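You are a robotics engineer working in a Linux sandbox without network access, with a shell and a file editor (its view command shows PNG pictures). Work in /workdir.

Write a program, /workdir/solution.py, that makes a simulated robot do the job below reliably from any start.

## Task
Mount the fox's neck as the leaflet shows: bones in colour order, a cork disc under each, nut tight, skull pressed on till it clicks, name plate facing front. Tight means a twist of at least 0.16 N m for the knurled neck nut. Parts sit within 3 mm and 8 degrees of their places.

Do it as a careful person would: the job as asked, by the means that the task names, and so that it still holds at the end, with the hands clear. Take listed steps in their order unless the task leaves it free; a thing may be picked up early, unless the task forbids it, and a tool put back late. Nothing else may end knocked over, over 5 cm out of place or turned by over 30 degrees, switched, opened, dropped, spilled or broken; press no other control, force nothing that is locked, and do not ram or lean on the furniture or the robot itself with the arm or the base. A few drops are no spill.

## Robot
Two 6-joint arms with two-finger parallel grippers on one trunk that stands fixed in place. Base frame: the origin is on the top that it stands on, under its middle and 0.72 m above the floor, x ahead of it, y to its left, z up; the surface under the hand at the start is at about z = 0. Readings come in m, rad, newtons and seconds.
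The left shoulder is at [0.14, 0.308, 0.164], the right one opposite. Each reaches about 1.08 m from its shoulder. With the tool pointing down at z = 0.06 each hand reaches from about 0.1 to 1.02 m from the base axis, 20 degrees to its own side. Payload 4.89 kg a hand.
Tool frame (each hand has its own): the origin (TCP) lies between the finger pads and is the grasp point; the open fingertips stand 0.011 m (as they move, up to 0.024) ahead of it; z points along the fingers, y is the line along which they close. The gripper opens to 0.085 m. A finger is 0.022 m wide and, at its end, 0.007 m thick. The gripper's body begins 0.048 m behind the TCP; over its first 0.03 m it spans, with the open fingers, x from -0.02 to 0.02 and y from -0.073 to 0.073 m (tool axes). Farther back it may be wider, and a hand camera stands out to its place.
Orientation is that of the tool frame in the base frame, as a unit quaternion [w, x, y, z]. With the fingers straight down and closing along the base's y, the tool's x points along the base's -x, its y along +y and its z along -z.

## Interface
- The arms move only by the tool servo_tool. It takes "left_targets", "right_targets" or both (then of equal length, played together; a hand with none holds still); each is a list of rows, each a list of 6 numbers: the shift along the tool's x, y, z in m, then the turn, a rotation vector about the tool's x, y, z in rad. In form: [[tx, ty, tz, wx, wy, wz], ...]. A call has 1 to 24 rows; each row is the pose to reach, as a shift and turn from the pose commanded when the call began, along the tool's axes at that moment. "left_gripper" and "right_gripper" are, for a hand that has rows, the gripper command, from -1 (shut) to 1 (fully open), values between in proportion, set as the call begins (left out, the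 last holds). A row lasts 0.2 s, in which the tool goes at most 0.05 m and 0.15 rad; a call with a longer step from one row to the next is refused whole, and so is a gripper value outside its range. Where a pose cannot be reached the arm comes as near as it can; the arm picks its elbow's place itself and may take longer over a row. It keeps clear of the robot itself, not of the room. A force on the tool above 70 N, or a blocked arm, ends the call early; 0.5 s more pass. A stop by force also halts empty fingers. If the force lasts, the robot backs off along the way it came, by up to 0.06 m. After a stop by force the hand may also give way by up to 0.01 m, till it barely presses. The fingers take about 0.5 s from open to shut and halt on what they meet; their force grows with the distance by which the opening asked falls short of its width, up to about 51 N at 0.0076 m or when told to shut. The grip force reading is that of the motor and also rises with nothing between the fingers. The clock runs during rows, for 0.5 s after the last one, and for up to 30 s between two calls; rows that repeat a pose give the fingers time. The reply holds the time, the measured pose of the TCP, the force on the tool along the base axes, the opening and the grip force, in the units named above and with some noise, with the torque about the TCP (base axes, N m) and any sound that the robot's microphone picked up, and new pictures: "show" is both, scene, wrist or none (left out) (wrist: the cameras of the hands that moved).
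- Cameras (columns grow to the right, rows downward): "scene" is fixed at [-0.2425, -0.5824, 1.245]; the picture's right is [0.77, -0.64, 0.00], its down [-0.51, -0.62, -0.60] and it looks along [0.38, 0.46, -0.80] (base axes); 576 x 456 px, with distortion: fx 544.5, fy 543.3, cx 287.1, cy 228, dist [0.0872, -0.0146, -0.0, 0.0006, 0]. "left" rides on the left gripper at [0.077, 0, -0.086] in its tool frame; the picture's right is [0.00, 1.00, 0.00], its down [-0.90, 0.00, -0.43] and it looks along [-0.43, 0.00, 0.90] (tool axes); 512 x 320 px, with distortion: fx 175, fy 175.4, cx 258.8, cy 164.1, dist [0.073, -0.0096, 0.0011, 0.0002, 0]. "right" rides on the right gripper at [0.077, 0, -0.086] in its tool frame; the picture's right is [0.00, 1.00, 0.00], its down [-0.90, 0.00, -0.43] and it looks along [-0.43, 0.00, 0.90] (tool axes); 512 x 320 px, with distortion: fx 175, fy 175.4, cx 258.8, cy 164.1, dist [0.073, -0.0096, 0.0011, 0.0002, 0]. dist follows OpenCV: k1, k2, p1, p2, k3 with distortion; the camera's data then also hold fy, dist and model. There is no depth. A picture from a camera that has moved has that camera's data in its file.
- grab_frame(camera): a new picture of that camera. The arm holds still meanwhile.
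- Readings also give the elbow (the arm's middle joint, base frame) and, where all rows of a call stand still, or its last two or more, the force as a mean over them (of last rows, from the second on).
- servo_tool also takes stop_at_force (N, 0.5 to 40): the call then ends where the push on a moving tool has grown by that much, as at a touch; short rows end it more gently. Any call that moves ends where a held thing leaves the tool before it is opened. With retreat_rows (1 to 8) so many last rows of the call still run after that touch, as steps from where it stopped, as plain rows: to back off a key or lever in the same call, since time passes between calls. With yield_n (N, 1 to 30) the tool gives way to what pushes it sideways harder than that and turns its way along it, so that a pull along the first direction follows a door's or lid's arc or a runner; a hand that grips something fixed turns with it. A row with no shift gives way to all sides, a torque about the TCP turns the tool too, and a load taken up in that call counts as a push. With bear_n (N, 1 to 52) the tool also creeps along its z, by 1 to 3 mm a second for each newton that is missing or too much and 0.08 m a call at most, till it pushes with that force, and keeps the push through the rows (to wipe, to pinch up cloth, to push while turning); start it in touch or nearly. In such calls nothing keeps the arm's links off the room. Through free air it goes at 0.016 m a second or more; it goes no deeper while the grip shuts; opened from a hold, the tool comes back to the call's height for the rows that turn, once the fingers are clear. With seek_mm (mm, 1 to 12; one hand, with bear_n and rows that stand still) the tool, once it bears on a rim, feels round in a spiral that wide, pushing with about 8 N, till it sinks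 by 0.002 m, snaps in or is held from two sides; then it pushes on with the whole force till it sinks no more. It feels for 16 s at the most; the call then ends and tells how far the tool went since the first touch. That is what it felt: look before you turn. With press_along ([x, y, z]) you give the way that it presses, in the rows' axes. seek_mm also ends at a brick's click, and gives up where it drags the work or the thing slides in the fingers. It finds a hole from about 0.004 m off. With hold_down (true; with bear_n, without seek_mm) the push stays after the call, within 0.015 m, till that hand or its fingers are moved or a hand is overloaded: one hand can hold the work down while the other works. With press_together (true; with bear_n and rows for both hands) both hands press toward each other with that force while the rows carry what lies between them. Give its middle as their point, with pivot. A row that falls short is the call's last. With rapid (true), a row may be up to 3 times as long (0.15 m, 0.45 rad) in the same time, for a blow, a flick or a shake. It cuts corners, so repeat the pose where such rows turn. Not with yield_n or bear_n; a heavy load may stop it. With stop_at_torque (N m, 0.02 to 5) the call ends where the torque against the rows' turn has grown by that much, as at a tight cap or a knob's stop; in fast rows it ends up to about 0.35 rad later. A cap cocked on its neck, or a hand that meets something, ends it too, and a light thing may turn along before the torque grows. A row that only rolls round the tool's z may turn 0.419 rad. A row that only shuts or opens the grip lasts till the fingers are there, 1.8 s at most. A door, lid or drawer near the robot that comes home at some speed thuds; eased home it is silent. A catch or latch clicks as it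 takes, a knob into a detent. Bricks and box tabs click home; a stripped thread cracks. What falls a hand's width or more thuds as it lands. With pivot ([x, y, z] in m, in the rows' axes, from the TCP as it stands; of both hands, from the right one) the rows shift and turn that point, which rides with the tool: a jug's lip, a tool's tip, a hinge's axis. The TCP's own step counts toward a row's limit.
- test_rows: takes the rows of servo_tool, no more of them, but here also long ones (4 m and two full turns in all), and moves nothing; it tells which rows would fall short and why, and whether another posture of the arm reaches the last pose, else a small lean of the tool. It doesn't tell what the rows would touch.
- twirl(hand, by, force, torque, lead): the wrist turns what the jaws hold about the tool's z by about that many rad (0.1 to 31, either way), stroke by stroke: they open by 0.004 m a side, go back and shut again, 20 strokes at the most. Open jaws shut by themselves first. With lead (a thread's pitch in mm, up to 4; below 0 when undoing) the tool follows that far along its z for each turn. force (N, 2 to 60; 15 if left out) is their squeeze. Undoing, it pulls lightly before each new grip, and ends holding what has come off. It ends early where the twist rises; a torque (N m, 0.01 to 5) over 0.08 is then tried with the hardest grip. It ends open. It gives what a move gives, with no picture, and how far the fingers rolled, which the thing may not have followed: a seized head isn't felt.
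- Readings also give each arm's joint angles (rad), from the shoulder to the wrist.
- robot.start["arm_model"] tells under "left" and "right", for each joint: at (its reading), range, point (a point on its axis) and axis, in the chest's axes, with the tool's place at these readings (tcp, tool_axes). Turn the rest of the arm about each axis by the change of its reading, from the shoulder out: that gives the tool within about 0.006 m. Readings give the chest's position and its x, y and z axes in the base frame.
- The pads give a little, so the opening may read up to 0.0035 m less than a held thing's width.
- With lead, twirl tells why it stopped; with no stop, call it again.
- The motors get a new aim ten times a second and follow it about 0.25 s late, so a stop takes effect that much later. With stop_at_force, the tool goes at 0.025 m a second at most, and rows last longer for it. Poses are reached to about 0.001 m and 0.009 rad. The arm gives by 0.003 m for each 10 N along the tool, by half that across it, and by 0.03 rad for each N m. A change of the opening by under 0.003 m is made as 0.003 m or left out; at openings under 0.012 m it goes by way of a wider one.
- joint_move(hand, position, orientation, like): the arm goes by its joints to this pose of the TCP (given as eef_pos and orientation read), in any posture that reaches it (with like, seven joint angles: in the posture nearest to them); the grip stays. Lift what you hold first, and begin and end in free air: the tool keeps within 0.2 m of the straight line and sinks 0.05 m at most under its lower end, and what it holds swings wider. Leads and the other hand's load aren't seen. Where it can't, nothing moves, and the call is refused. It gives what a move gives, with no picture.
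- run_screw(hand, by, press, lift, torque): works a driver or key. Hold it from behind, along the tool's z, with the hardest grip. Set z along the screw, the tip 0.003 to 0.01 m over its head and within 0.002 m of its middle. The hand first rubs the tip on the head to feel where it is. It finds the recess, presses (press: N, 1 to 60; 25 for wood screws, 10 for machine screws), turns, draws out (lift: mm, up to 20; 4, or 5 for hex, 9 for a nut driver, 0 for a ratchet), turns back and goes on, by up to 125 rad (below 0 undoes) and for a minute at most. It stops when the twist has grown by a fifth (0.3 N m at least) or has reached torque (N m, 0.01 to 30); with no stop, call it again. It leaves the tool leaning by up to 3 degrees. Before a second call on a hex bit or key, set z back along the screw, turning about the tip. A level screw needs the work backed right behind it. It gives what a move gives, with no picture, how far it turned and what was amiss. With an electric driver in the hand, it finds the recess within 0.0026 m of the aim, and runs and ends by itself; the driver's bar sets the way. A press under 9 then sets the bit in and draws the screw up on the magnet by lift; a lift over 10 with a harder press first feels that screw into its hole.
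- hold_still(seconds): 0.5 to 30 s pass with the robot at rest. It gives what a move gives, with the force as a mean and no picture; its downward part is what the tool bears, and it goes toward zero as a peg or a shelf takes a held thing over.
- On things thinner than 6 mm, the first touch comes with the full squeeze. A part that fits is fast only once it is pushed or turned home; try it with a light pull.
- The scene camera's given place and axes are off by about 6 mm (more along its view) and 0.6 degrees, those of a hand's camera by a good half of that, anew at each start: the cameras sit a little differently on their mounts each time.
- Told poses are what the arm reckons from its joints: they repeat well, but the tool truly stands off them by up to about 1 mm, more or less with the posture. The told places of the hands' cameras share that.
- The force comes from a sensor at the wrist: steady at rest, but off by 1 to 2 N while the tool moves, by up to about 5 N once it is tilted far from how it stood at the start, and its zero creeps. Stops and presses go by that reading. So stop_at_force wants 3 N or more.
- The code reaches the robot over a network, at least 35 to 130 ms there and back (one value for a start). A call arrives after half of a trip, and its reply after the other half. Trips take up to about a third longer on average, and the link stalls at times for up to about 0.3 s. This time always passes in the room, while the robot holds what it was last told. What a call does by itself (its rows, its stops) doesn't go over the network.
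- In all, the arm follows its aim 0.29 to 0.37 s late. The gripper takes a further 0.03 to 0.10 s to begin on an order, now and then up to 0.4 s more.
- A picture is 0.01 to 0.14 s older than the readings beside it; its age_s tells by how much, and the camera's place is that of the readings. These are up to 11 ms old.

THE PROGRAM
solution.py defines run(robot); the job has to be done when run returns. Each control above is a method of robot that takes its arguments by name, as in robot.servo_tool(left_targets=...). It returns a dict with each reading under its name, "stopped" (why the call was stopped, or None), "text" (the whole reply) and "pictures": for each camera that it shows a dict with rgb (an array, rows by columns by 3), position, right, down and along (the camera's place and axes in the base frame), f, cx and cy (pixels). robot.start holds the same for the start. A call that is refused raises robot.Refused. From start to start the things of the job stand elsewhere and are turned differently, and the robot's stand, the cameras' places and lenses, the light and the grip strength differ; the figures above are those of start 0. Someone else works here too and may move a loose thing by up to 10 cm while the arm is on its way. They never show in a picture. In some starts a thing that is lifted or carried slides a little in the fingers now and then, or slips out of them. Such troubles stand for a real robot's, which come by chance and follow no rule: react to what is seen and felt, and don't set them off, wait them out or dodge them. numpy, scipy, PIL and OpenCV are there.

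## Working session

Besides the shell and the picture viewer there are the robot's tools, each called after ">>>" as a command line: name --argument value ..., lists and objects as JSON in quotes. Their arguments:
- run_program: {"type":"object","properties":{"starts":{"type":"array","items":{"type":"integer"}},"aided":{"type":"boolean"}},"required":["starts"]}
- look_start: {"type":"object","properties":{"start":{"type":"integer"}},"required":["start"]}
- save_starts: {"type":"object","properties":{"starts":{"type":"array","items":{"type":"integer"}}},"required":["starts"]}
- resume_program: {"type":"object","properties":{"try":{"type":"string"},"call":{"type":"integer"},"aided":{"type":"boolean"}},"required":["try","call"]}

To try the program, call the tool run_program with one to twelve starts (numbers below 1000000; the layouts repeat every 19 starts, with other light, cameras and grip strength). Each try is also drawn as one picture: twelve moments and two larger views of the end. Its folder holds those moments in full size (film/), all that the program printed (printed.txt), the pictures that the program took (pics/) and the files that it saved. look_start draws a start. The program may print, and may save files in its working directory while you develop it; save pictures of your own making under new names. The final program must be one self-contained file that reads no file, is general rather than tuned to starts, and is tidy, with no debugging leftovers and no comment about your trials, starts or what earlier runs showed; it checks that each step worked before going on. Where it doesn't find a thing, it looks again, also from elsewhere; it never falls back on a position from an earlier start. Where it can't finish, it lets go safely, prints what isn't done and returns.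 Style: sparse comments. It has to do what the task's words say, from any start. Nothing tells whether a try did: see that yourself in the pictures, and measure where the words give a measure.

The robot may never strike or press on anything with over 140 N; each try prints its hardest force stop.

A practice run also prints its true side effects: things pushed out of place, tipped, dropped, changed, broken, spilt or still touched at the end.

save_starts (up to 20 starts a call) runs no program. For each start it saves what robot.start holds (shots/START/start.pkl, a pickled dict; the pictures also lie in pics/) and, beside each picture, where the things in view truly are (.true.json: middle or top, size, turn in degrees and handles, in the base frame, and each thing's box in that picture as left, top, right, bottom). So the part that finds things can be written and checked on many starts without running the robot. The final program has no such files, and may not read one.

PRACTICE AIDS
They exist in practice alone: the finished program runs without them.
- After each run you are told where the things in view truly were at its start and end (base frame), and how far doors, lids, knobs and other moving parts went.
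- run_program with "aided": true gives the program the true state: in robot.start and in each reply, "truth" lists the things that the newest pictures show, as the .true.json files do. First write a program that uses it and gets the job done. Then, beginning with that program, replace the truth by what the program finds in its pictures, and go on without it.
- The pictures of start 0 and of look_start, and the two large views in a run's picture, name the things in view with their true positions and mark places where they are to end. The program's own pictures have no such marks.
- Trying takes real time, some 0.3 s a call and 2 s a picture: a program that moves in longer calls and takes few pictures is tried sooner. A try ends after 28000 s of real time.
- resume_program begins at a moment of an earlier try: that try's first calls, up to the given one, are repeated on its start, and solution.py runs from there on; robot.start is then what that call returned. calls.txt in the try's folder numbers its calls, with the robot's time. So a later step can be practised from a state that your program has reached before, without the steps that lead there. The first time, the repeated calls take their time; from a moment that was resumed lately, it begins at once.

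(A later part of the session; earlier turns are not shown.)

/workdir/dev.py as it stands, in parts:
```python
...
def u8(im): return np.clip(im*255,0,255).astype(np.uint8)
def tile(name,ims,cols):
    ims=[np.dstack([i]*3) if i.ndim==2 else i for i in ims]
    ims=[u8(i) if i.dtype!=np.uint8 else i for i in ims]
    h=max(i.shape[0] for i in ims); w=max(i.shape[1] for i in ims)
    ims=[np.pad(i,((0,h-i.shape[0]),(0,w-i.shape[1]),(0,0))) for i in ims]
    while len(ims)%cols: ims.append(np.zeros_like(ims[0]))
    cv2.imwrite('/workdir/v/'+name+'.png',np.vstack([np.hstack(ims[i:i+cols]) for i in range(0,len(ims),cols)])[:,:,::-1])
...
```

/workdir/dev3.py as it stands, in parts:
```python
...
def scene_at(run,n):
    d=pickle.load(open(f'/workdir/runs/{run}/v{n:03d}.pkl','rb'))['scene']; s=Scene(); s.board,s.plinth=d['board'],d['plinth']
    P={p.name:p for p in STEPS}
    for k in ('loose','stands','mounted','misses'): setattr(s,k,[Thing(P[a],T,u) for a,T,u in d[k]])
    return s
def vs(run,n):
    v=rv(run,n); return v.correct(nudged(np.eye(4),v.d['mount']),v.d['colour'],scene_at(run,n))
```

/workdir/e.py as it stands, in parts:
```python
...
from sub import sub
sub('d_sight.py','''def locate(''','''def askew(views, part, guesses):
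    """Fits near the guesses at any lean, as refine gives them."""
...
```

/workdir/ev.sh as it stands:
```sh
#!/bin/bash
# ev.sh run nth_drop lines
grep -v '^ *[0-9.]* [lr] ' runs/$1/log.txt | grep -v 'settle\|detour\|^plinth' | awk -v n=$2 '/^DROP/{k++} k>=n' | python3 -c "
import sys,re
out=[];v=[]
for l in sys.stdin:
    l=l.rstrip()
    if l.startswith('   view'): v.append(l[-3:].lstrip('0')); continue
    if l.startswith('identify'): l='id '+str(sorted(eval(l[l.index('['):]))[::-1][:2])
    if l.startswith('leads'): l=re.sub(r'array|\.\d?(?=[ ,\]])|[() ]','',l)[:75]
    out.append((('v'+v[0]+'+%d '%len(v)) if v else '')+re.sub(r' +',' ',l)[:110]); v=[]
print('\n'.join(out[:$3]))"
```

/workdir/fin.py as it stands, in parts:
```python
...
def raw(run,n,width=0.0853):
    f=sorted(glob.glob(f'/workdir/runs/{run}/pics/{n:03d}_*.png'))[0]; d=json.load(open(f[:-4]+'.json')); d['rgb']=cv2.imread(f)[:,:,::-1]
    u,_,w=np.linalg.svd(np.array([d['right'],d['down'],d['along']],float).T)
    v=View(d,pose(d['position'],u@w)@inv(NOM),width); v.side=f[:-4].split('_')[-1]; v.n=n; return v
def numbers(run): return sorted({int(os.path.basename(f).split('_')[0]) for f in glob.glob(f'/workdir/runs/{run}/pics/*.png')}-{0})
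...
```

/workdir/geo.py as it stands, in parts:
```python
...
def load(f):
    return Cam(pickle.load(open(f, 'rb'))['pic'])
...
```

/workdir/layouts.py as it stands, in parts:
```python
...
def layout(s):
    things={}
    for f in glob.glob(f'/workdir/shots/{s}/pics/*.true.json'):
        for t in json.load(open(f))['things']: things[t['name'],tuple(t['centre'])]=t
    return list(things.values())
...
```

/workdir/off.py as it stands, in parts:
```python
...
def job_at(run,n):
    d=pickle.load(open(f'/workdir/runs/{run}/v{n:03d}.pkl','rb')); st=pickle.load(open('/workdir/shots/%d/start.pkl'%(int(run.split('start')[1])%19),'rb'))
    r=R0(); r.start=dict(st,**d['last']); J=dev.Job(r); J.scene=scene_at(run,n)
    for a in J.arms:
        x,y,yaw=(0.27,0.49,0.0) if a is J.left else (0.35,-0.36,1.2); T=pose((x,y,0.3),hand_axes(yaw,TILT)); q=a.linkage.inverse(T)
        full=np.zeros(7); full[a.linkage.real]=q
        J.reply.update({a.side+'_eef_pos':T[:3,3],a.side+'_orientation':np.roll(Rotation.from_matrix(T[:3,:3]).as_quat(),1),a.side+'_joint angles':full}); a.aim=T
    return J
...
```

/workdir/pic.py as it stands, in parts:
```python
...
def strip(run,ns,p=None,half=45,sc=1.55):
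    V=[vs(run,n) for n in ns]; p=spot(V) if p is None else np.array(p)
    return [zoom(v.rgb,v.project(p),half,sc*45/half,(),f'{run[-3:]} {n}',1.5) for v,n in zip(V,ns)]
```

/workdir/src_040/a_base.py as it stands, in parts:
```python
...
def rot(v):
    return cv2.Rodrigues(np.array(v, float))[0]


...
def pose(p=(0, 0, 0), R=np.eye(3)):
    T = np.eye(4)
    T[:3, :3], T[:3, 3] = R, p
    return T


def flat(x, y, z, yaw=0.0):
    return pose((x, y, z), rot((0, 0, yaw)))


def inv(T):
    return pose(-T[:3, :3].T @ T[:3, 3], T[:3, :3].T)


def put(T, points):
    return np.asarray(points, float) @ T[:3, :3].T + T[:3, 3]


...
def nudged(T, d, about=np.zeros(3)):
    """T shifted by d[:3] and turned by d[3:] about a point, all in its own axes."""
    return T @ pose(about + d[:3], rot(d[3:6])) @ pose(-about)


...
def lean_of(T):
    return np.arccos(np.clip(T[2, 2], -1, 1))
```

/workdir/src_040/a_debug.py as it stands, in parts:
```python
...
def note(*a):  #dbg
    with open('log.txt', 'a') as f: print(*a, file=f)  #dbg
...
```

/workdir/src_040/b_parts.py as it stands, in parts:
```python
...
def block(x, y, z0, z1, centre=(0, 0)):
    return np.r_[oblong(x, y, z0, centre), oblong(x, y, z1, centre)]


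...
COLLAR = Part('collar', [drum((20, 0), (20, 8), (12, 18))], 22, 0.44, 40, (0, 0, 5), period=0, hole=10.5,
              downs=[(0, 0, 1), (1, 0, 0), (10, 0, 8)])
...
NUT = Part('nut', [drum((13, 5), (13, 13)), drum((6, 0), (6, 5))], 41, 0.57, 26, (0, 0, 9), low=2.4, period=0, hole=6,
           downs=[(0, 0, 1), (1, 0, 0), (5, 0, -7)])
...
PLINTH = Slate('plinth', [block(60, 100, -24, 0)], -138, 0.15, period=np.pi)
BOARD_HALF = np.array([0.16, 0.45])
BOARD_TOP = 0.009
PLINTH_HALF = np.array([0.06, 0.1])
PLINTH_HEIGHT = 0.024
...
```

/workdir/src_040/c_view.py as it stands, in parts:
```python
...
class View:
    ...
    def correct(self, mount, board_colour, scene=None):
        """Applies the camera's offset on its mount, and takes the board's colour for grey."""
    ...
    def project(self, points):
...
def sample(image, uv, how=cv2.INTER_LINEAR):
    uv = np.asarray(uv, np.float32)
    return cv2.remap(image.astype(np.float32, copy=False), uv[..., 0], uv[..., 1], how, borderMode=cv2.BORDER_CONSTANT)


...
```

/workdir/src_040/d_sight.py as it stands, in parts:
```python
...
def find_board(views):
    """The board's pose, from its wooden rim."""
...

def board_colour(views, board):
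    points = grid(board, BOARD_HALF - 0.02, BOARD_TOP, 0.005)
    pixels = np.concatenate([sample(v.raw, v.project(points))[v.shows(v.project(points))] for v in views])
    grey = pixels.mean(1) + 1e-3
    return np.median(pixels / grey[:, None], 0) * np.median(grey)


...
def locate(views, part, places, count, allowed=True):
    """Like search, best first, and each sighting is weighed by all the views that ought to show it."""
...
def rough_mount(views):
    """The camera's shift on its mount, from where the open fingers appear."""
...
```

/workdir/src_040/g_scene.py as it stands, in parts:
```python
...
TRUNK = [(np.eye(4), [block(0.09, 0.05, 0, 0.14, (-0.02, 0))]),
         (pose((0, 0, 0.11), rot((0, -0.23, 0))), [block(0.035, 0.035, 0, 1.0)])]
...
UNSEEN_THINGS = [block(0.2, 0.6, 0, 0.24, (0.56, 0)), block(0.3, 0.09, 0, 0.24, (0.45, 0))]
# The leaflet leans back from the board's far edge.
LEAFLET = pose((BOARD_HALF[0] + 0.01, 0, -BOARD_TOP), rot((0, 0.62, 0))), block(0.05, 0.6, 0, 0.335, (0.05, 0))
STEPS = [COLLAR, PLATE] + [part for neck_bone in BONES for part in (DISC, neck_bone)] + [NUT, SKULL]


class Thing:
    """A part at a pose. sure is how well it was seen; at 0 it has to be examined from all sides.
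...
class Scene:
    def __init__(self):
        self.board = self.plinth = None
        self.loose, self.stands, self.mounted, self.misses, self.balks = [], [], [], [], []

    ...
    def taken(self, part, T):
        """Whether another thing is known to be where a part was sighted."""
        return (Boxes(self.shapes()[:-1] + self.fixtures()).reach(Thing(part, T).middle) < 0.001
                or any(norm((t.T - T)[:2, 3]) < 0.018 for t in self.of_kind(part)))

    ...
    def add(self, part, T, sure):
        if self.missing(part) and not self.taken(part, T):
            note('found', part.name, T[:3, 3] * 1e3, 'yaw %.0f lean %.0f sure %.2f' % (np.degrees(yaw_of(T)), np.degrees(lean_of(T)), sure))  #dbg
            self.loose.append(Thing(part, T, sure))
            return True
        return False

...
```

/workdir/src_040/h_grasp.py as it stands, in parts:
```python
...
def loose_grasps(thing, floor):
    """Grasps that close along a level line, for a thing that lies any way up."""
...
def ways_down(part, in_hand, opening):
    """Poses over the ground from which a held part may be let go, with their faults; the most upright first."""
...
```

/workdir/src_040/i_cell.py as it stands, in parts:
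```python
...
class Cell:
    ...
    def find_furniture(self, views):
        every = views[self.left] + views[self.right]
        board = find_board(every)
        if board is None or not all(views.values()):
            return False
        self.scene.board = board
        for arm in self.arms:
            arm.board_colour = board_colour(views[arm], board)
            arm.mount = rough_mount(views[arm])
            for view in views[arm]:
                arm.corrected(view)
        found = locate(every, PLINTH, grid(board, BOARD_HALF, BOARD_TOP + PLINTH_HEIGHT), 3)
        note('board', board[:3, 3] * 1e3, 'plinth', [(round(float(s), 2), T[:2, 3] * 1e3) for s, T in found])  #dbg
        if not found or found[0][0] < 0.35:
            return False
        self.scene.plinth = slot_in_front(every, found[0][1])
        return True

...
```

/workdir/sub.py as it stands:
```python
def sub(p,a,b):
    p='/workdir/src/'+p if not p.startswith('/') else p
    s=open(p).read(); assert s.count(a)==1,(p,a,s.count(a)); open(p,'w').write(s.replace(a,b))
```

View /workdir/v/c.png

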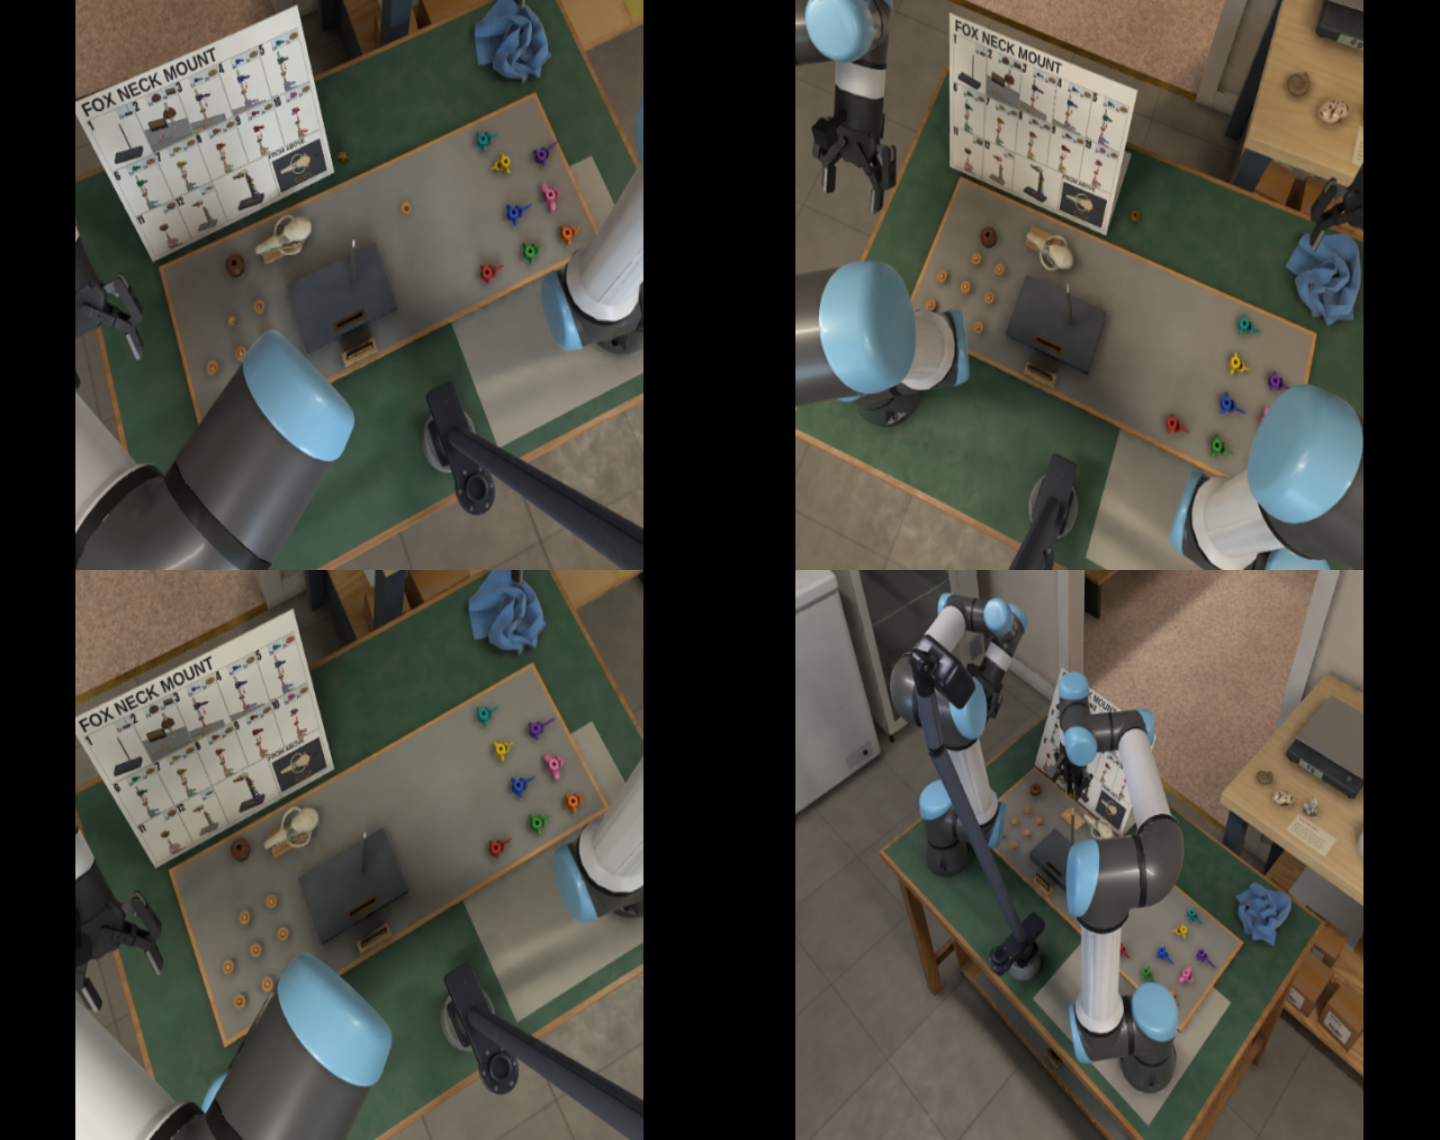

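```bash
cd /workdir && cat > q7.py <<'E'
from fin import *
ims=[]
for run,a,ns in (('040_start138',132,[137,138,139,140,146,147,148,149]),('040_start140',20,[26,28]),('040_start58',86,[92,94])):
    got=[]
    for n in range(a,a+60):
        f=f'runs/{run}/v{n:03d}.pkl'
        if not os.path.exists(f): break
        for t in pickle.load(open(f,'rb'))['truth'] or []:
            if 'nut' in str(t.get('name')): got.append((n,t.get('middle')))
    print(run,[g[0] for g in got],got[-1:] )
    s=scene_at(run,ns[0])
    if got:
        p=np.array(got[-1][1]); print('taken',s.taken(NUT,flat(p[0],p[1],0)))
    for n in ns:
        v=vs(run,n); im=u8(v.rgb*1.3).copy(); cv2.putText(im,f'{run[-3:]} {n}',(3,14),0,.5,(255,255,0))
        if got: cv2.circle(im,tuple(int(x) for x in v.project(p)),12,(255,0,255))
        ims.append(im)
tile('c',ims,3)
E
python q7.py 2>&1 | cut -c1-300 | head -20; ./ev.sh 040_start65 2 50; grep -h -o "leaflet[^}]*" shots/*/pics/*scene.true.json 2>/dev/null | head -3; ls shots/0 shots/0/pics | head -20
```

```text
040_start138 [] []
040_start140 [] []
040_start58 [] []
DROP collar [357.2 224. 104.5]
v20+5 id [(0.81, 180), (0.45, 128)]
found collar [377.8 266.7 27. ] yaw 180 lean 180 sure 0.81
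lay ready collar left of 173 width 40.0
v25+1 take collar [379.4 266.2 27. ] [ 0. 180. 0.] yaw 2.62 tilt -0.70
put down collar [416.6 406.8 30. ] yaw -48 lean 76
v26+5 id [(0.81, 180), (0.46, 90)]
found collar [414.8 368.7 27. ] yaw 180 lean 180 sure 0.81
lay ready collar left of 233 width 40.0
v31+1 take collar [414.2 370.4 27. ] [ 0. 180. 0.] yaw -1.05 tilt -0.70
put down collar [413.1 405.9 29.6] yaw -103 lean 77
v32+5 id [(0.78, 180), (0.5, 128)]
found collar [440. 377.7 27. ] yaw 180 lean 180 sure 0.78
lay ready collar left of 239 width 40.0
v37+1 take collar [439.1 379. 27. ] [ 0. 180. 0.] yaw -1.05 tilt -0.70
put down collar [416.6 406.8 29.6] yaw -47 lean 77
v38+5 id [(0.79, 180), (0.43, 90)]
found collar [415.4 368.4 27. ] yaw 180 lean 180 sure 0.79
lay ready collar left of 233 width 40.0
v43+1 take collar [414.9 369.9 27. ] [ 0. 180. 0.] yaw -1.05 tilt -0.70
put down collar [413.1 405.9 29.1] yaw -103 lean 77
v44+5 id [(0.8, 180), (0.49, 90)]
found collar [431.8 371.6 27. ] yaw 180 lean 180 sure 0.80
lay ready collar left of 235 width 40.0
v49+1 take collar [431.5 372.9 27. ] [ 0. 180. 0.] yaw -1.05 tilt -0.70
put down collar [413.1 405.9 30. ] yaw -103 lean 77
v50+5 id [(0.83, 180), (0.49, 90)]
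found collar [427.8 368.9 27. ] yaw 180 lean 180 sure 0.83
lay ready collar left of 235 width 40.0
v55+1 take collar [427.5 370.1 27. ] [ 0. 180. 0.] yaw -1.05 tilt -0.70
put down collar [413.1 405.9 30.1] yaw -103 lean 77
v56+5 id [(0.82, 180), (0.47, 128)]
found collar [430.2 370.7 27. ] yaw 180 lean 180 sure 0.82
lay ready collar left of 234 width 40.0
v61+1 take collar [429.7 372.3 27. ] [ 0. 180. 0.] yaw -1.05 tilt -0.70
put down collar [416.6 406.8 29.3] yaw -48 lean 77
v62+5 id [(0.8, 180), (0.47, 128)]
found collar [417. 369. 27.] yaw 180 lean 180 sure 0.80
lay ready collar left of 232 width 40.0
v67+1 take collar [416.3 370.4 27. ] [ 0. 180. 0.] yaw -1.05 tilt -0.70
put down collar [416.6 406.8 29.8] yaw -48 lean 77
TROUBLE it slipped out of the fingers
v68+5 id [(0.76, 180), (0.43, 128)]
found collar [402.7 346.1 27. ] yaw 180 lean 180 sure 0.76
lay ready collar left of 240 width 40.0
v73+1 take collar [403.2 346.3 27. ] [ 0. 180. 0.] yaw 1.05 tilt -0.70
put down collar [416.6 406.8 29.5] yaw -48 lean 77
v74+5 id [(0.79, 180), (0.47, 128)]
found collar [411.4 369.9 27. ] yaw 180 lean 180 sure 0.79
lay ready collar left of 229 width 40.0
leaflet", "centre": [0.595, 0.25, 0.133], "size": [0.42, 0.193, 0.265], "yaw": -90.0, "tilt": 0, "foot_top_z": [0.0, 0.265], "box": [157, 193, 266, 293]
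shots/0:
pics
start.pkl

shots/0/pics:
000_left.json
000_left.png
000_left.true.json
000_right.json
000_right.png
000_right.true.json
000_scene.json
000_scene.png
000_scene.true.json
```

View /workdir/v/c.png

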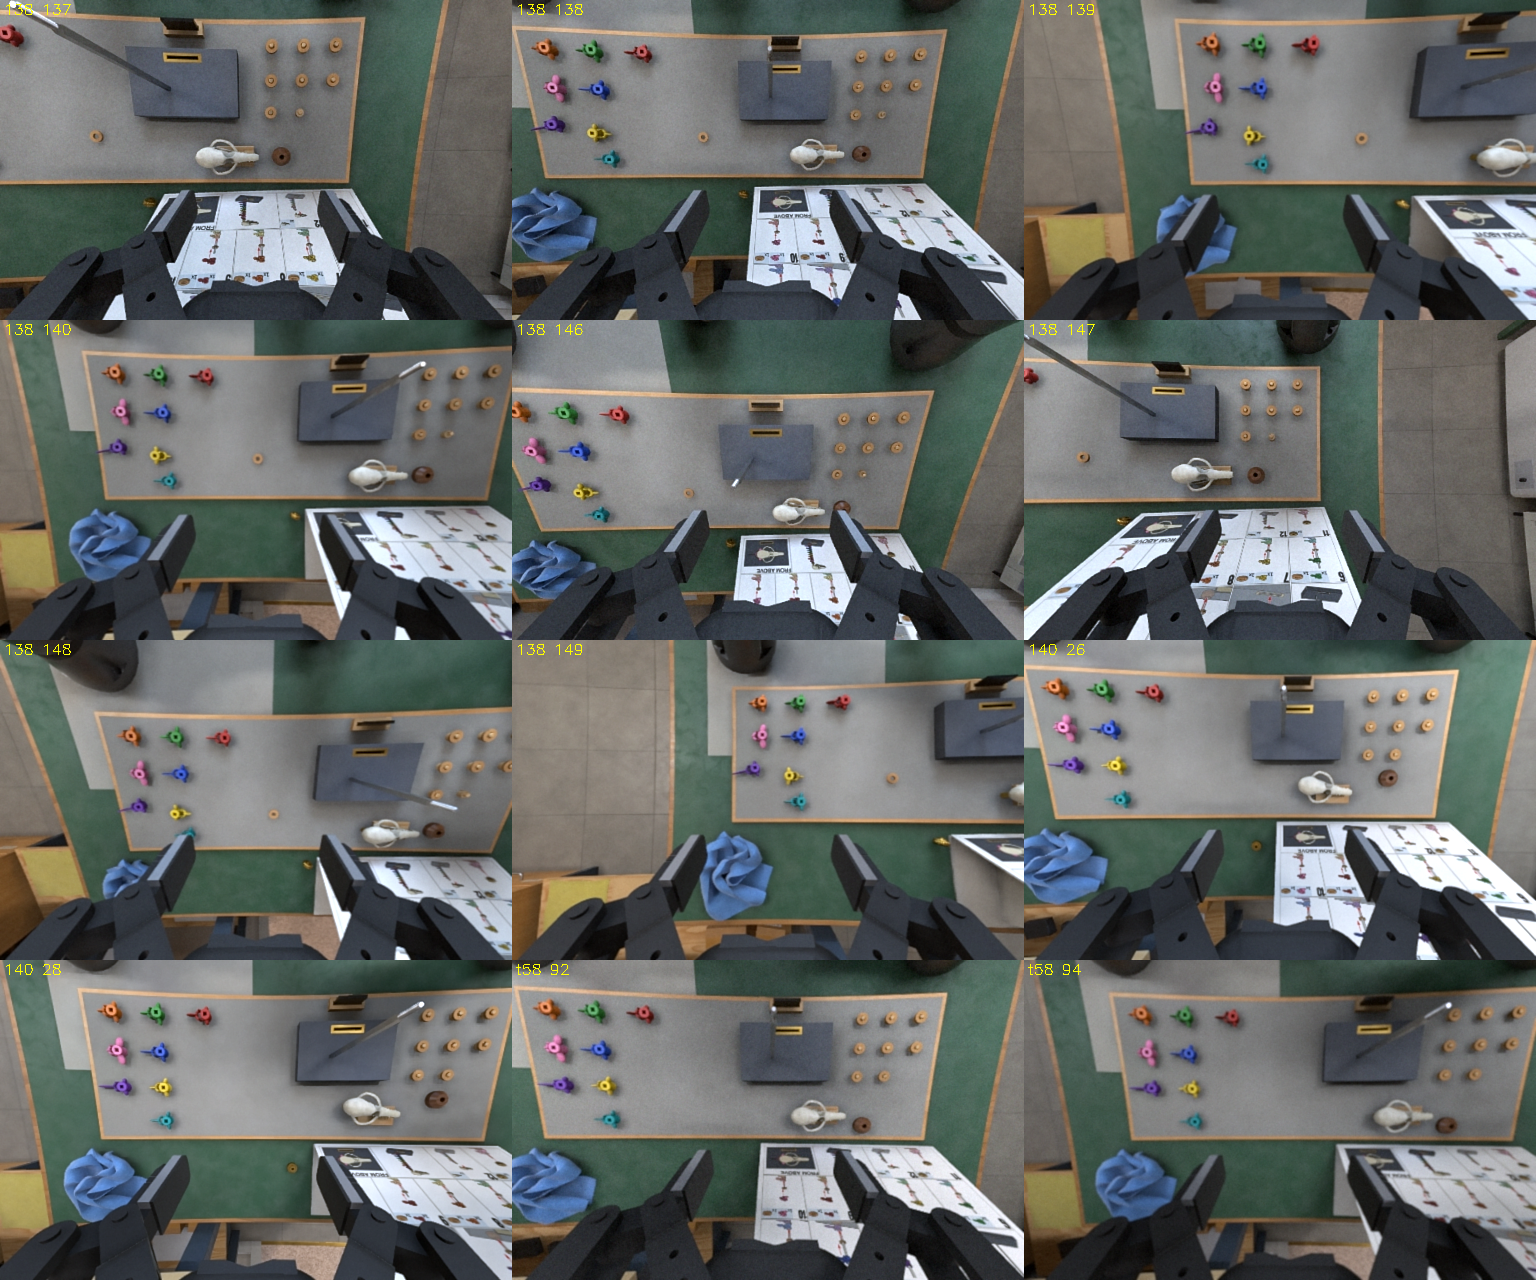

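```bash
cd /workdir && for f in runs/0[2-4]*/log.txt; do grep -H "take collar\|put down collar\|found collar" $f | grep -B1 -A1 "put down" | sed 's/runs.//; s/.log.txt//' | tr -s ' ' | cut -c1-120; done | grep -v 040_start65 | head -50; cat > q8.py <<'E'
from fin import *
t=Thing(COLLAR,flat(.4,.3,.009)@COLLAR.rests[1])
seen=set()
for g in loose_grasps(t,.009):
    tool=t.T@g.T; key=(round(np.arcsin(tool[2,0]),2),round(tool[2,3],4))
    if key in seen: continue
    seen.add(key); W=ways_down(COLLAR,inv(g.T),g.opening)
    print(np.array(key)*[1,1e3],[('%.2f lean %.0f drop %.0f'%(f,np.degrees(lean_of(w)),put(w,COLLAR.points)[:,2].min()*1e3)) for f,w in W[:4]])
import json
for s in range(19):
    for f in glob.glob(f'shots/{s}/pics/*.true.json'):
        d=json.load(open(f)); d=d if isinstance(d,list) else d.get('things',d)
        L=[t for t in d if 'leaflet' in str(t)]
        if L: print(s,L[0]['centre'],L[0]['size'],L[0]['yaw'],end=' ; '); break
E
python q8.py 2>&1 | cut -c1-1500 | head -40; cat src/f_arm.py | sed -n 1,140p
```

```text
027_start105:take collar [371.8 421.7 18. ] [ 0. 180. 0.] yaw 1.05 tilt 1.05
027_start105:put down collar [418.8 398.6 30.8] yaw 52 lean 72
027_start105:found collar [412.4 415.4 27. ] yaw 180 lean 180 sure 0.65
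027_start105:take collar [412.7 415.3 27. ] [ 0. 180. 0.] yaw 1.57 tilt 1.05
027_start105:put down collar [418.8 398.6 30.6] yaw 52 lean 72
027_start105:found collar [426.9 360.9 27. ] yaw 180 lean 180 sure 0.45
027_start105:take collar [427.2 360.7 27. ] [ 0. 180. 0.] yaw 1.57 tilt 1.05
027_start105:put down collar [418.8 398.6 30.3] yaw 52 lean 72
027_start105:found collar [389.8 401.3 9. ] yaw 0 lean 0 sure 0.80
027_start106:take collar [382.5 231.1 9. ] [0. 0. 0.] yaw 2.62 tilt 0.00
027_start106:put down collar [424. 394. 9.] yaw -90 lean 0
027_start106:found collar [424.8 393.4 9. ] yaw 0 lean 0 sure 0.69
027_start108:take collar [331.3 398. 9. ] [0. 0. 0.] yaw 0.60 tilt 0.87
027_start108:put down collar [300. -86. 9.] yaw -150 lean 0
027_start108:found collar [301.1 -85.4 9. ] yaw 0 lean 0 sure 0.81
031_start116:take collar [389.4 209.6 29.7] [-31.7 164. -19.1] yaw 2.57 tilt -0.30
031_start116:put down collar [417.2 406.1 31.2] yaw -117 lean 82
031_start116:found collar [436.2 381.8 9. ] yaw 0 lean 0 sure 0.00
040_start139:take collar [393.8 117.4 27. ] [ 0. 180. 0.] yaw -2.62 tilt -0.30
040_start139:put down collar [387.8 -82.5 48.1] yaw -23 lean 89
040_start139:found collar [399. -52.2 27. ] yaw 180 lean 180 sure 0.81
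040_start139:take collar [398.5 -52.3 27. ] [ 0. 180. 0.] yaw 0.00 tilt -0.70
040_start139:put down collar [360.6 -82.8 30.3] yaw 48 lean 77
040_start139:found collar [363.7 -45.6 27. ] yaw 180 lean 180 sure 0.79
040_start139:take collar [363.3 -45.7 27. ] [ 0. 180. 0.] yaw 0.00 tilt -0.70
040_start139:put down collar [360.6 -82.8 29.3] yaw 48 lean 77
040_start139:found collar [366.6 -77.2 29. ] yaw 96 lean 90 sure 0.85
040_start139:take collar [366.3 -76.7 29. ] [-72.9 66.9 72.9] yaw -1.49 tilt -0.30
040_start139:put down collar [210.6 -79. 19.7] yaw 120 lean 13
040_start139:found collar [211.2 -79.7 9. ] yaw 0 lean 0 sure 0.92
040_start139:take collar [210.3 -80. 9. ] [0. 0. 0.] yaw 0.08 tilt 0.87
040_start139:put down collar [300. -78. 9.] yaw -60 lean 0
[ 0.  38.7] ['1.96 lean 104 drop 13', '1.96 lean 104 drop 13', '2.02 lean 116 drop 0', '2.02 lean 116 drop 0']
[ 0.45 38.8 ] ['1.84 lean 104 drop 3', '1.84 lean 104 drop 3', '1.86 lean 94 drop 22', '1.88 lean 91 drop 30']
[-0.3 39.1] ['1.73 lean 89 drop 17', '1.73 lean 89 drop 17', '1.74 lean 99 drop 1', '1.74 lean 99 drop 1']
[ 0.8 36.8] ['1.51 lean 74 drop 22', '1.52 lean 85 drop 3', '1.52 lean 85 drop 3', '1.56 lean 89 drop 0']
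[-0.7 37.6] ['1.35 lean 77 drop 1', '1.35 lean 77 drop 1', '1.37 lean 68 drop 17', '1.37 lean 68 drop 17']
[ 1.05 34.3 ] ['1.27 lean 60 drop 23', '1.28 lean 72 drop 3', '1.28 lean 72 drop 3', '1.31 lean 75 drop 0']
[ 0.05 38.8 ] ['1.97 lean 107 drop 10', '1.97 lean 107 drop 10', '2.07 lean 118 drop 0', '2.07 lean 118 drop 0']
[-0.05 38.8 ] ['1.95 lean 102 drop 17', '1.95 lean 102 drop 17', '1.99 lean 113 drop 1', '1.99 lean 113 drop 1']
[ 0.  42.7] ['1.95 lean 104 drop 12', '1.95 lean 104 drop 12', '2.02 lean 116 drop 0', '2.02 lean 116 drop 0']
[ 0.45 44.2 ] ['1.85 lean 104 drop 3', '1.85 lean 104 drop 3', '1.88 lean 94 drop 23', '1.90 lean 91 drop 32']
[-0.3 44.2] ['1.75 lean 89 drop 20', '1.75 lean 89 drop 20', '1.76 lean 99 drop 3', '1.76 lean 99 drop 3']
[ 0.8 42.4] ['1.52 lean 85 drop 3', '1.52 lean 85 drop 3', '1.53 lean 74 drop 23', '1.56 lean 89 drop 0']
[-0.7 43.2] ['1.37 lean 77 drop 3', '1.37 lean 77 drop 3', '1.39 lean 68 drop 20', '1.39 lean 68 drop 20']
[ 1.05 39.7 ] ['1.29 lean 60 drop 24', '1.29 lean 72 drop 3', '1.29 lean 72 drop 3', '1.31 lean 75 drop 0']
[ 0.05 43.  ] ['1.92 lean 107 drop 6', '1.92 lean 107 drop 6', '2.05 lean 113 drop 8', '2.05 lean 113 drop 8']
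[-0.05 43.  ] ['1.97 lean 102 drop 19', '1.97 lean 102 drop 19', '2.00 lean 113 drop 3', '2.00 lean 113 drop 3']
8 [0.595, 0.25, 0.133] [0.42, 0.193, 0.265] -90.0 ; 


# Moving one arm.

OPEN = 0.085
JOINT_STEP = np.radians(0.1)
CAMERA = np.array([0.076, 0.0, -0.086])


def camera_at(point, yaw, tilt):
    return pose(point, hand_axes(yaw, tilt)) @ pose(-CAMERA)


class Arm:
    def __init__(self, cell, side):
        self.cell, self.side = cell, side
        chest = pose(cell.reply['chest position'], np.array(cell.reply['chest axes']).T)
        self.linkage = Linkage(cell.reply['arm_model'][side], chest)
        self.aim, self.opening = self.pose, OPEN
        self.mount, self.board_colour = np.zeros(6), np.full(3, 0.4)
        self.part = self.grasp = self.in_hand = self.plinth = None

    def reading(self, name):
        return np.array(self.cell.reply[f'{self.side}_{name}'], float)

    @property
    def pose(self):
        q = self.reading('orientation')
        return pose(self.reading('eef_pos'), Rotation.from_quat(np.roll(q, -1)).as_matrix())

    @property
    def joints(self):
        return self.reading('joint angles')[self.linkage.real]

    @property
    def force(self):
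        return self.reading('contact_force')

    @property
    def twist(self):
        return self.reading('wrist_torque')[2]

    @property
    def part_pose(self):
        return self.pose @ self.in_hand

    def corrected(self, view):
        return view.correct(nudged(np.eye(4), self.mount), self.board_colour, self.cell.scene)

    def look(self):
        frame = self.cell.robot.grab_frame(camera=self.side)
        keep_view(self, frame)  #dbg
        return self.corrected(View(frame['pictures'][self.side], self.pose, float(self.reading('gripper_width'))))

    def send(self, poses, opening=None, **options):
        """One call of servo_tool. Returns why it was stopped, if it was."""
        steps = [inv(self.aim) @ T for T in poses]
        options[self.side + '_targets'] = [np.r_[T[:3, 3], rotvec(T[:3, :3])].tolist() for T in steps]
        if opening is not None:
            self.opening = float(np.clip(opening, 0, OPEN))
            options[self.side + '_gripper'] = 2 * self.opening / OPEN - 1
        reply = self.cell.reply = self.cell.robot.servo_tool(**options)
        self.cell.clicked |= any(line.startswith('heard') and 'snap' in line for line in reply['text'].split('\n'))
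        if "on the row's line" in reply['text']:
            way = poses[-1][:3, 3] - self.aim[:3, 3]
            self.aim = blend(self.aim, poses[-1], (self.pose - self.aim)[:3, 3] @ way / max(way @ way, 1e-9))
        else:
            self.aim = self.pose if reply['stopped'] or 'bear_n' in options else poses[-1]
        trace(self, poses, options)  #dbg
        if self.part and not self.has_part():
            part, self.part = self.part, None
            self.cell.scene.note_slip(part, self.part_pose)
            raise Trouble('it slipped out of the fingers')
        return reply['stopped']

    def has_part(self):
        return 'left the tool' not in self.cell.reply['text'] and self.reading('gripper_width') > self.opening + 0.0015

    def follow(self, poses, opening=None, step=0.04, **options):
        """Goes through poses by straight lines; returns why it was stopped, if it was."""
        rows = []
        for A, B in zip([self.aim] + poses, poses):
            distance, turn = gap(A, B)
            count = int(max(distance / step, turn / 0.125)) + 1
            rows += [blend(A, B, (i + 1) / count) for i in range(count)]
        rows.append(rows[-1])
        while rows:
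            far = [gap(self.aim, T)[1] > 1.8 for T in rows[:24]] + [True]
            count = max(far.index(True), 1)
            stopped = self.send(rows[:count], opening, **options)
            if stopped:
                return stopped
            rows, opening = rows[count:], None
        return None

    def try_move(self, poses, opening=None, step=0.04):
        """A move through free air; returns whether the arm got there."""
        if self.follow(poses, opening, step):
            raise Missed(f'the {self.side} arm met something')
        distance, turn = gap(self.pose, poses[-1])
        arrived = distance < 0.012 and turn < 0.06
        close = distance < 0.002 and turn < 0.012
        self.aim = blend(self.aim, self.pose, 0.35) if close else self.pose
        if arrived and not close:
            self.follow(poses[-1:])
        if not arrived: note('SHORT', distance * 1e3, turn, self.joints)  #dbg
        return arrived

    def move(self, *poses, opening=None, step=0.04):
        if not self.try_move(list(poses), opening, step):
            raise Trouble(f'the {self.side} arm did not get where it should')

    def feel(self, shift, force, step=0.005):
        """A slow straight move that ends at a touch; returns whether it touched."""
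        return bool(self.follow([moved(self.aim, shift)], step=max(step, norm(shift) / 22), stop_at_force=force))

    def seek(self, force, radius):
        """Bears down with the held part and feels round for the place where it sinks."""
        self.send([self.aim] * 3, bear_n=force, seek_mm=radius / MM)

    def grip(self, opening):
        self.send([self.aim] * 3, opening)

    def twirl(self, turns, torque):
        """Turns what lies between the fingers along its thread; returns whether it grew tight."""
        self.cell.reply = self.cell.robot.twirl(hand=self.side, by=2 * np.pi * turns, force=15, torque=torque,
                                                lead=np.sign(turns) * THREAD_PITCH / MM)
        self.aim = self.pose
        note('twirl', self.pose[:3, 3] * 1e3, self.cell.reply.get('fingers rolled'), self.cell.reply['stopped'])  #dbg
        return bool(self.cell.reply['stopped'])

    def withdraw(self):
        """Backs the fingers away from what is between them."""
        self.move(self.aim @ pose((0, 0, -0.02)), self.aim @ pose((0, 0, -0.06)), step=0.02)

    def release(self):
        self.part = None
        self.grip(max(self.opening, self.grasp.opening))
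        self.withdraw()
```

```bash
cd /workdir && sed -n 1,46p src/e_linkage.py; sed -n 92,180p src/e_linkage.py; grep -n "LEAFLET\|fixtures\|SEARCHED" src/*.py | cut -c1-170
```

```text
# The arms' kinematics and the room they need.

def hand_axes(yaw, tilt):
    """Fingers down, leaning by tilt with the wrist toward yaw; the camera is then on top."""
    return rot((0, 0, yaw)) @ rot((0, tilt, 0)) @ np.diag([-1.0, 1.0, -1.0])


def angle(axis, u, v):
    return np.arctan2(axis @ np.cross(u, v), u @ v - (axis @ u) * (axis @ v))


def beads(a, b, radius, count):
    return np.c_[np.linspace(a, b, count), np.full(count, radius)]


def hand_balls(width):
    """Balls (x, y, z, radius) that cover the gripper and its camera, in the tool's frame."""
    end, y = fingertip(width), width / 2
    half = [beads((x, y + 0.0035, end - 0.0035), (x, y + 0.0035, end - 0.03), 0.0035, 4) for x in (-0.0075, 0, 0.0075)]
    half += [beads((0, y + 0.009, end - 0.014), (0, y + 0.012, end - 0.032), 0.008, 3),
             beads((0, y + 0.018, end - 0.055), (0, 0.04, -0.075), 0.018, 3),
             beads((0, 0.016, -0.068), (-0.036, 0.014, -0.11), 0.02, 3),
             beads((0.085, 0.01, -0.092), (0.085, 0.01, -0.106), 0.011, 2),
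             beads((0.064, 0.008, -0.1), (0.04, 0.008, -0.12), 0.018, 2)]
    half = np.concatenate(half)
    return np.r_[half, half * [1, -1, 1, 1], beads((0, 0, -0.1), (0, 0, -0.19), 0.04, 4)]


HAND_BALLS = len(hand_balls(0.04))


def part_balls(part):
    bounds = [(solid.min(0), solid.max(0)) for solid in part.solids]
    return np.array([[*(low + high) / 2, (high - low).max() / 2] for low, high in bounds])


def carried(T, balls):
    return np.c_[put(T, balls[:, :3]), balls[:, 3]]


def between(balls, others):
    return (norm(balls[:, None, :3] - others[:, :3]) - balls[:, None, 3] - others[:, 3]).min()


        return self.frames(q)[-1] @ self.tool

    def jacobian(self, q, point):
        frames = self.frames(q)
        axes = np.array([T[:3, :3] @ axis for T, axis in zip(frames, self.axes)])
        points = np.array([put(T, p) for T, p in zip(frames, self.points)])
        return np.r_[np.cross(axes, point - points).T, axes.T]

    def inverse(self, T):
        """The joint angles for a tool pose, or None where it is out of reach."""
        a, p, n = self.axes, self.points, self.axes[1]
        D = T @ inv(self.tool)
        out, offset = put(D, self.wrist) - p[0], (self.wrist - p[0]) @ n
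        ahead = np.cross(n, a[0]) * np.sign(np.cross(n, a[0]) @ (self.wrist - p[0]))
        span = out @ out - (out @ a[0]) ** 2 - offset ** 2
        if span < 0.1 ** 2:
            return None
        base = angle(a[0], offset * n + np.sqrt(span) * ahead, out)
        D = pose(p[0], rot(-base * a[0])) @ pose(-p[0]) @ D
        last = D[:3, :3] @ a[5]
        fifth = np.cross(n, last) * np.sign(np.cross(n, a[5]) @ a[4])
        if norm(fifth) < 0.3:
            return None
        fifth /= norm(fifth)
        pitch = angle(n, a[4], fifth)
        goal = put(D, self.wrist) + rot(n * pitch) @ (p[3] - self.wrist)
        upper, fore, whole = (v - n * (v @ n) for v in (p[2] - p[1], p[3] - p[2], goal - p[1]))
        bend = (whole @ whole - upper @ upper - fore @ fore) / (2 * norm(upper) * norm(fore))
        if abs(bend) > 0.97:
            return None
        elbow = np.arccos(bend) * np.sign(angle(n, upper, fore)) - angle(n, upper, fore)
        shoulder = angle(n, upper + rot(n * elbow) @ fore, whole)
        q = self.zero + [base, shoulder, elbow * np.sign(a[2] @ n), (pitch - shoulder - elbow) * np.sign(a[3] @ n),
                         angle(fifth, rot(n * pitch) @ a[5], last), angle(last, fifth, D[:3, :3] @ a[4])]
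        middle = (self.low + self.high) / 2
        q = middle + wrap(q - middle)
        return q if (q > self.low + 0.04).all() and (q < self.high - 0.04).all() else None

    def keeps_posture(self, q):
        again = self.inverse(self.forward(q))
        return again is not None and np.abs(again - q).max() < 0.05

    def balls(self, q, hand):
        frames = self.frames(q)
        return [carried(T, link) for T, link in zip(frames, self.links)] + [carried(frames[5] @ self.tool, hand)]

    def room(self, q, hand, boxes, other_arm):
        """The least distance from the moving parts of the arm to anything else."""
        links = self.balls(q, hand)
        moving, wrist = np.concatenate(links[1:]), np.concatenate(links[3:5])
        lowest = moving[:, 2] - moving[:, 3]
        bulky = (moving[:, 3] > 0.01) & (np.arange(len(moving)) < len(moving) - len(hand) + HAND_BALLS)
        return min(boxes.distance(moving), boxes.distance(links[2]) - 0.03, boxes.distance(wrist) - 0.018,
                   lowest[bulky].min() - BOARD_TOP, lowest.min() + 0.008, between(moving, other_arm) - 0.02,
                   between(links[5], links[2]), between(np.concatenate(links[3:]), np.concatenate(links[:2])) - 0.027)


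def sweep(a, b):
    return np.linspace(a, b, int(np.abs(b - a).max() / 0.03) + 2)


def detour(first, last, free):
    """The corners of a free way between two sets of joint angles, from a tree grown at each end; or None."""
    def grow(tree, goal):
        branch = min(tree, key=lambda corners: norm(corners[-1] - goal))
        tree.append(branch + list(itertools.takewhile(free, sweep(branch[-1], goal)[1:]))[-1:])
        return tree[-1]

    chance, trees = np.random.default_rng(0), ([[first]], [[last]])
    for side in (0, 1) * 120:
        here = grow(trees[side], trees[side][chance.integers(len(trees[side]))][-1] + chance.normal(0, 0.3, 6))
        there = grow(trees[1 - side], here[-1])
        if np.allclose(here[-1], there[-1]):
            ahead, corners = (there + here[::-1] if side else here + there[::-1])[1:], [first]
            while ahead:
                k = next(k for k in reversed(range(len(ahead))) if not k or all(map(free, sweep(corners[-1], ahead[k]))))
                corners, ahead = corners + [ahead[k]], ahead[k + 1:]
            return corners
    return None
src/g_scene.py:8:SEARCHED = BOARD_HALF + 0.1
src/g_scene.py:11:LEAFLET = pose((BOARD_HALF[0] + 0.01, 0, -BOARD_TOP), rot((0, 0.62, 0))), block(0.05, 0.6, 0, 0.335, (0.05, 0))
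src/g_scene.py:68:    def fixtures(self):
src/g_scene.py:69:        return TRUNK + [(self.board @ LEAFLET[0], [LEAFLET[1]])]
src/g_scene.py:79:        return Boxes(self.fixtures() + bases + [(t.T, STANDS[t.part][1]) for t in self.stands]
src/g_scene.py:110:        return (Boxes(self.shapes()[:-1] + self.fixtures()).reach(Thing(part, T).middle) < 0.001
src/g_scene.py:180:                for score, T in self.sightings(views, part, part.rests[:1], self.board, SEARCHED):
src/g_scene.py:187:        found = self.sightings(views, part, part.rests[:2], self.board, SEARCHED)
src/g_scene.py:189:                          for score, T in found if score > 0.25 and covers(self.board, SEARCHED, T[:3, 3])], 0.03)
```

```bash
cd /workdir && python - <<'E'
from sub import sub
sub('g_scene.py','''# The leaflet leans back from the board's far edge.
LEAFLET = pose((BOARD_HALF[0] + 0.01, 0, -BOARD_TOP), rot((0, 0.62, 0))), block(0.05, 0.6, 0, 0.335, (0.05, 0))
''','')
sub('b_parts.py','''PLINTH_HALF = np.array''','''# The leaflet leans back from the board's far edge.
LEAFLET_FOOT = pose((BOARD_HALF[0] + 0.01, 0, -BOARD_TOP), rot((0, 0.62, 0)))
LEAFLET_HALF = 0.21
PLINTH_HALF = np.array''')
sub('d_sight.py','''def board_colour(views, board):''','''def find_leaflet(views, board):
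    """The room that the leaflet takes; all along the board's far edge if its white paper is not seen."""
    y = np.arange(-0.6, 0.6, 0.002)
    points = put(board @ LEAFLET_FOOT, np.stack(np.meshgrid([0], y, np.arange(0, 0.05, 0.002)), -1)[:, 0])
    light = [sample(view.rgb.min(2) * view.free / view.level, view.project(points)).max(1) for view in views]
    paper = np.clip(np.max(light, 0) / 0.4 - 2.5, -1, 1)
    share, middle = max((paper[np.abs(y - c) < LEAFLET_HALF].mean(), c) for c in y[np.abs(y) < 0.6 - LEAFLET_HALF])
    note('leaflet %.2f %.0f' % (share, middle * 1e3))  #dbg
    half, middle = (LEAFLET_HALF + 0.005, middle) if share > 0.7 else (0.6, 0)
    return board @ LEAFLET_FOOT, [block(0.08, half, 0, 0.335, (0.08, middle))]


def board_colour(views, board):''')
sub('g_scene.py','''        self.board = self.plinth = None
''','''        self.board = self.plinth = self.leaflet = None
''')
sub('g_scene.py','''        return TRUNK + [(self.board @ LEAFLET[0], [LEAFLET[1]])]''','''        return TRUNK + [self.leaflet]''')
sub('i_cell.py','''        found = locate(every, PLINTH,''','''        self.scene.leaflet = find_leaflet(every, board)
        found = locate(every, PLINTH,''')
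E
cat >> fin.py <<'E'
_scene_at,_setup,_LF=scene_at,setup,{}
def first_views(run):
    V=[raw(run,n) for n in numbers(run)[:4]]; b=find_board(V)
    for h in ('right','left'):
        far=[v for v in V if v.side==h]; m,c=rough_mount(far),board_colour(far,b)
        for v in far: v.correct(nudged(np.eye(4),m),c)
    return V,b
def leaflet_of(run):
    if run not in _LF: _LF[run]=find_leaflet(*first_views(run))
    return _LF[run]
def scene_at(run,n):
    s=_scene_at(run,n); s.leaflet=leaflet_of(run); return s
def setup(run):
    s=_setup(run); s.leaflet=leaflet_of(run); return s
E
cat > q9.py <<'E'
from fin import *
runs=sorted(os.path.basename(r) for r in glob.glob('runs/039_*')+glob.glob('runs/030_*')+glob.glob('runs/025_*'))
rows=[];o=[]
dev.note=lambda *a:o.append(run[-2:]+':'+a[0][8:])
for run in runs:
    V,b=first_views(run); T,S=find_leaflet(V,b)
    y=np.arange(-0.6,0.6,0.002); points=put(b@LEAFLET_FOOT,np.stack(np.meshgrid([0],y,np.arange(0,0.05,0.002)),-1)[:,0])
    L=np.array([sample(v.rgb.min(2)*v.free/v.level,v.project(points)).max(1) for v in V])
    im=np.dstack([u8(np.repeat(np.repeat(L/2.2,5,0),2,1))]*3); im=np.pad(im,((0,6),(0,0),(0,0)))
    for e in (S[0][:,1].min(),S[0][:,1].max()): im[:,min(int((e+.6)*1000),1199)]=(255,0,0)
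    rows.append(im)
print(' | '.join(o)); tile('c',rows,1)
E
time python q9.py 2>&1 | tail -n 8 | cut -c1-1500
```

```text
    V,b=first_views(run); T,S=find_leaflet(V,b)
        ~~~~~~~~~~~^^^^^
  File "/workdir/fin.py", line 33, in first_views
    far=[v for v in V if v.side==h]; m,c=rough_mount(far),board_colour(far,b)
                                         ~~~~~~~~~~~^^^^^
  File "src", line 769, in rough_mount
  File "src", line 762, in fall
IndexError: list index out of range
real	0m0.511s
user	0m0.665s
sys	0m0.042s
```

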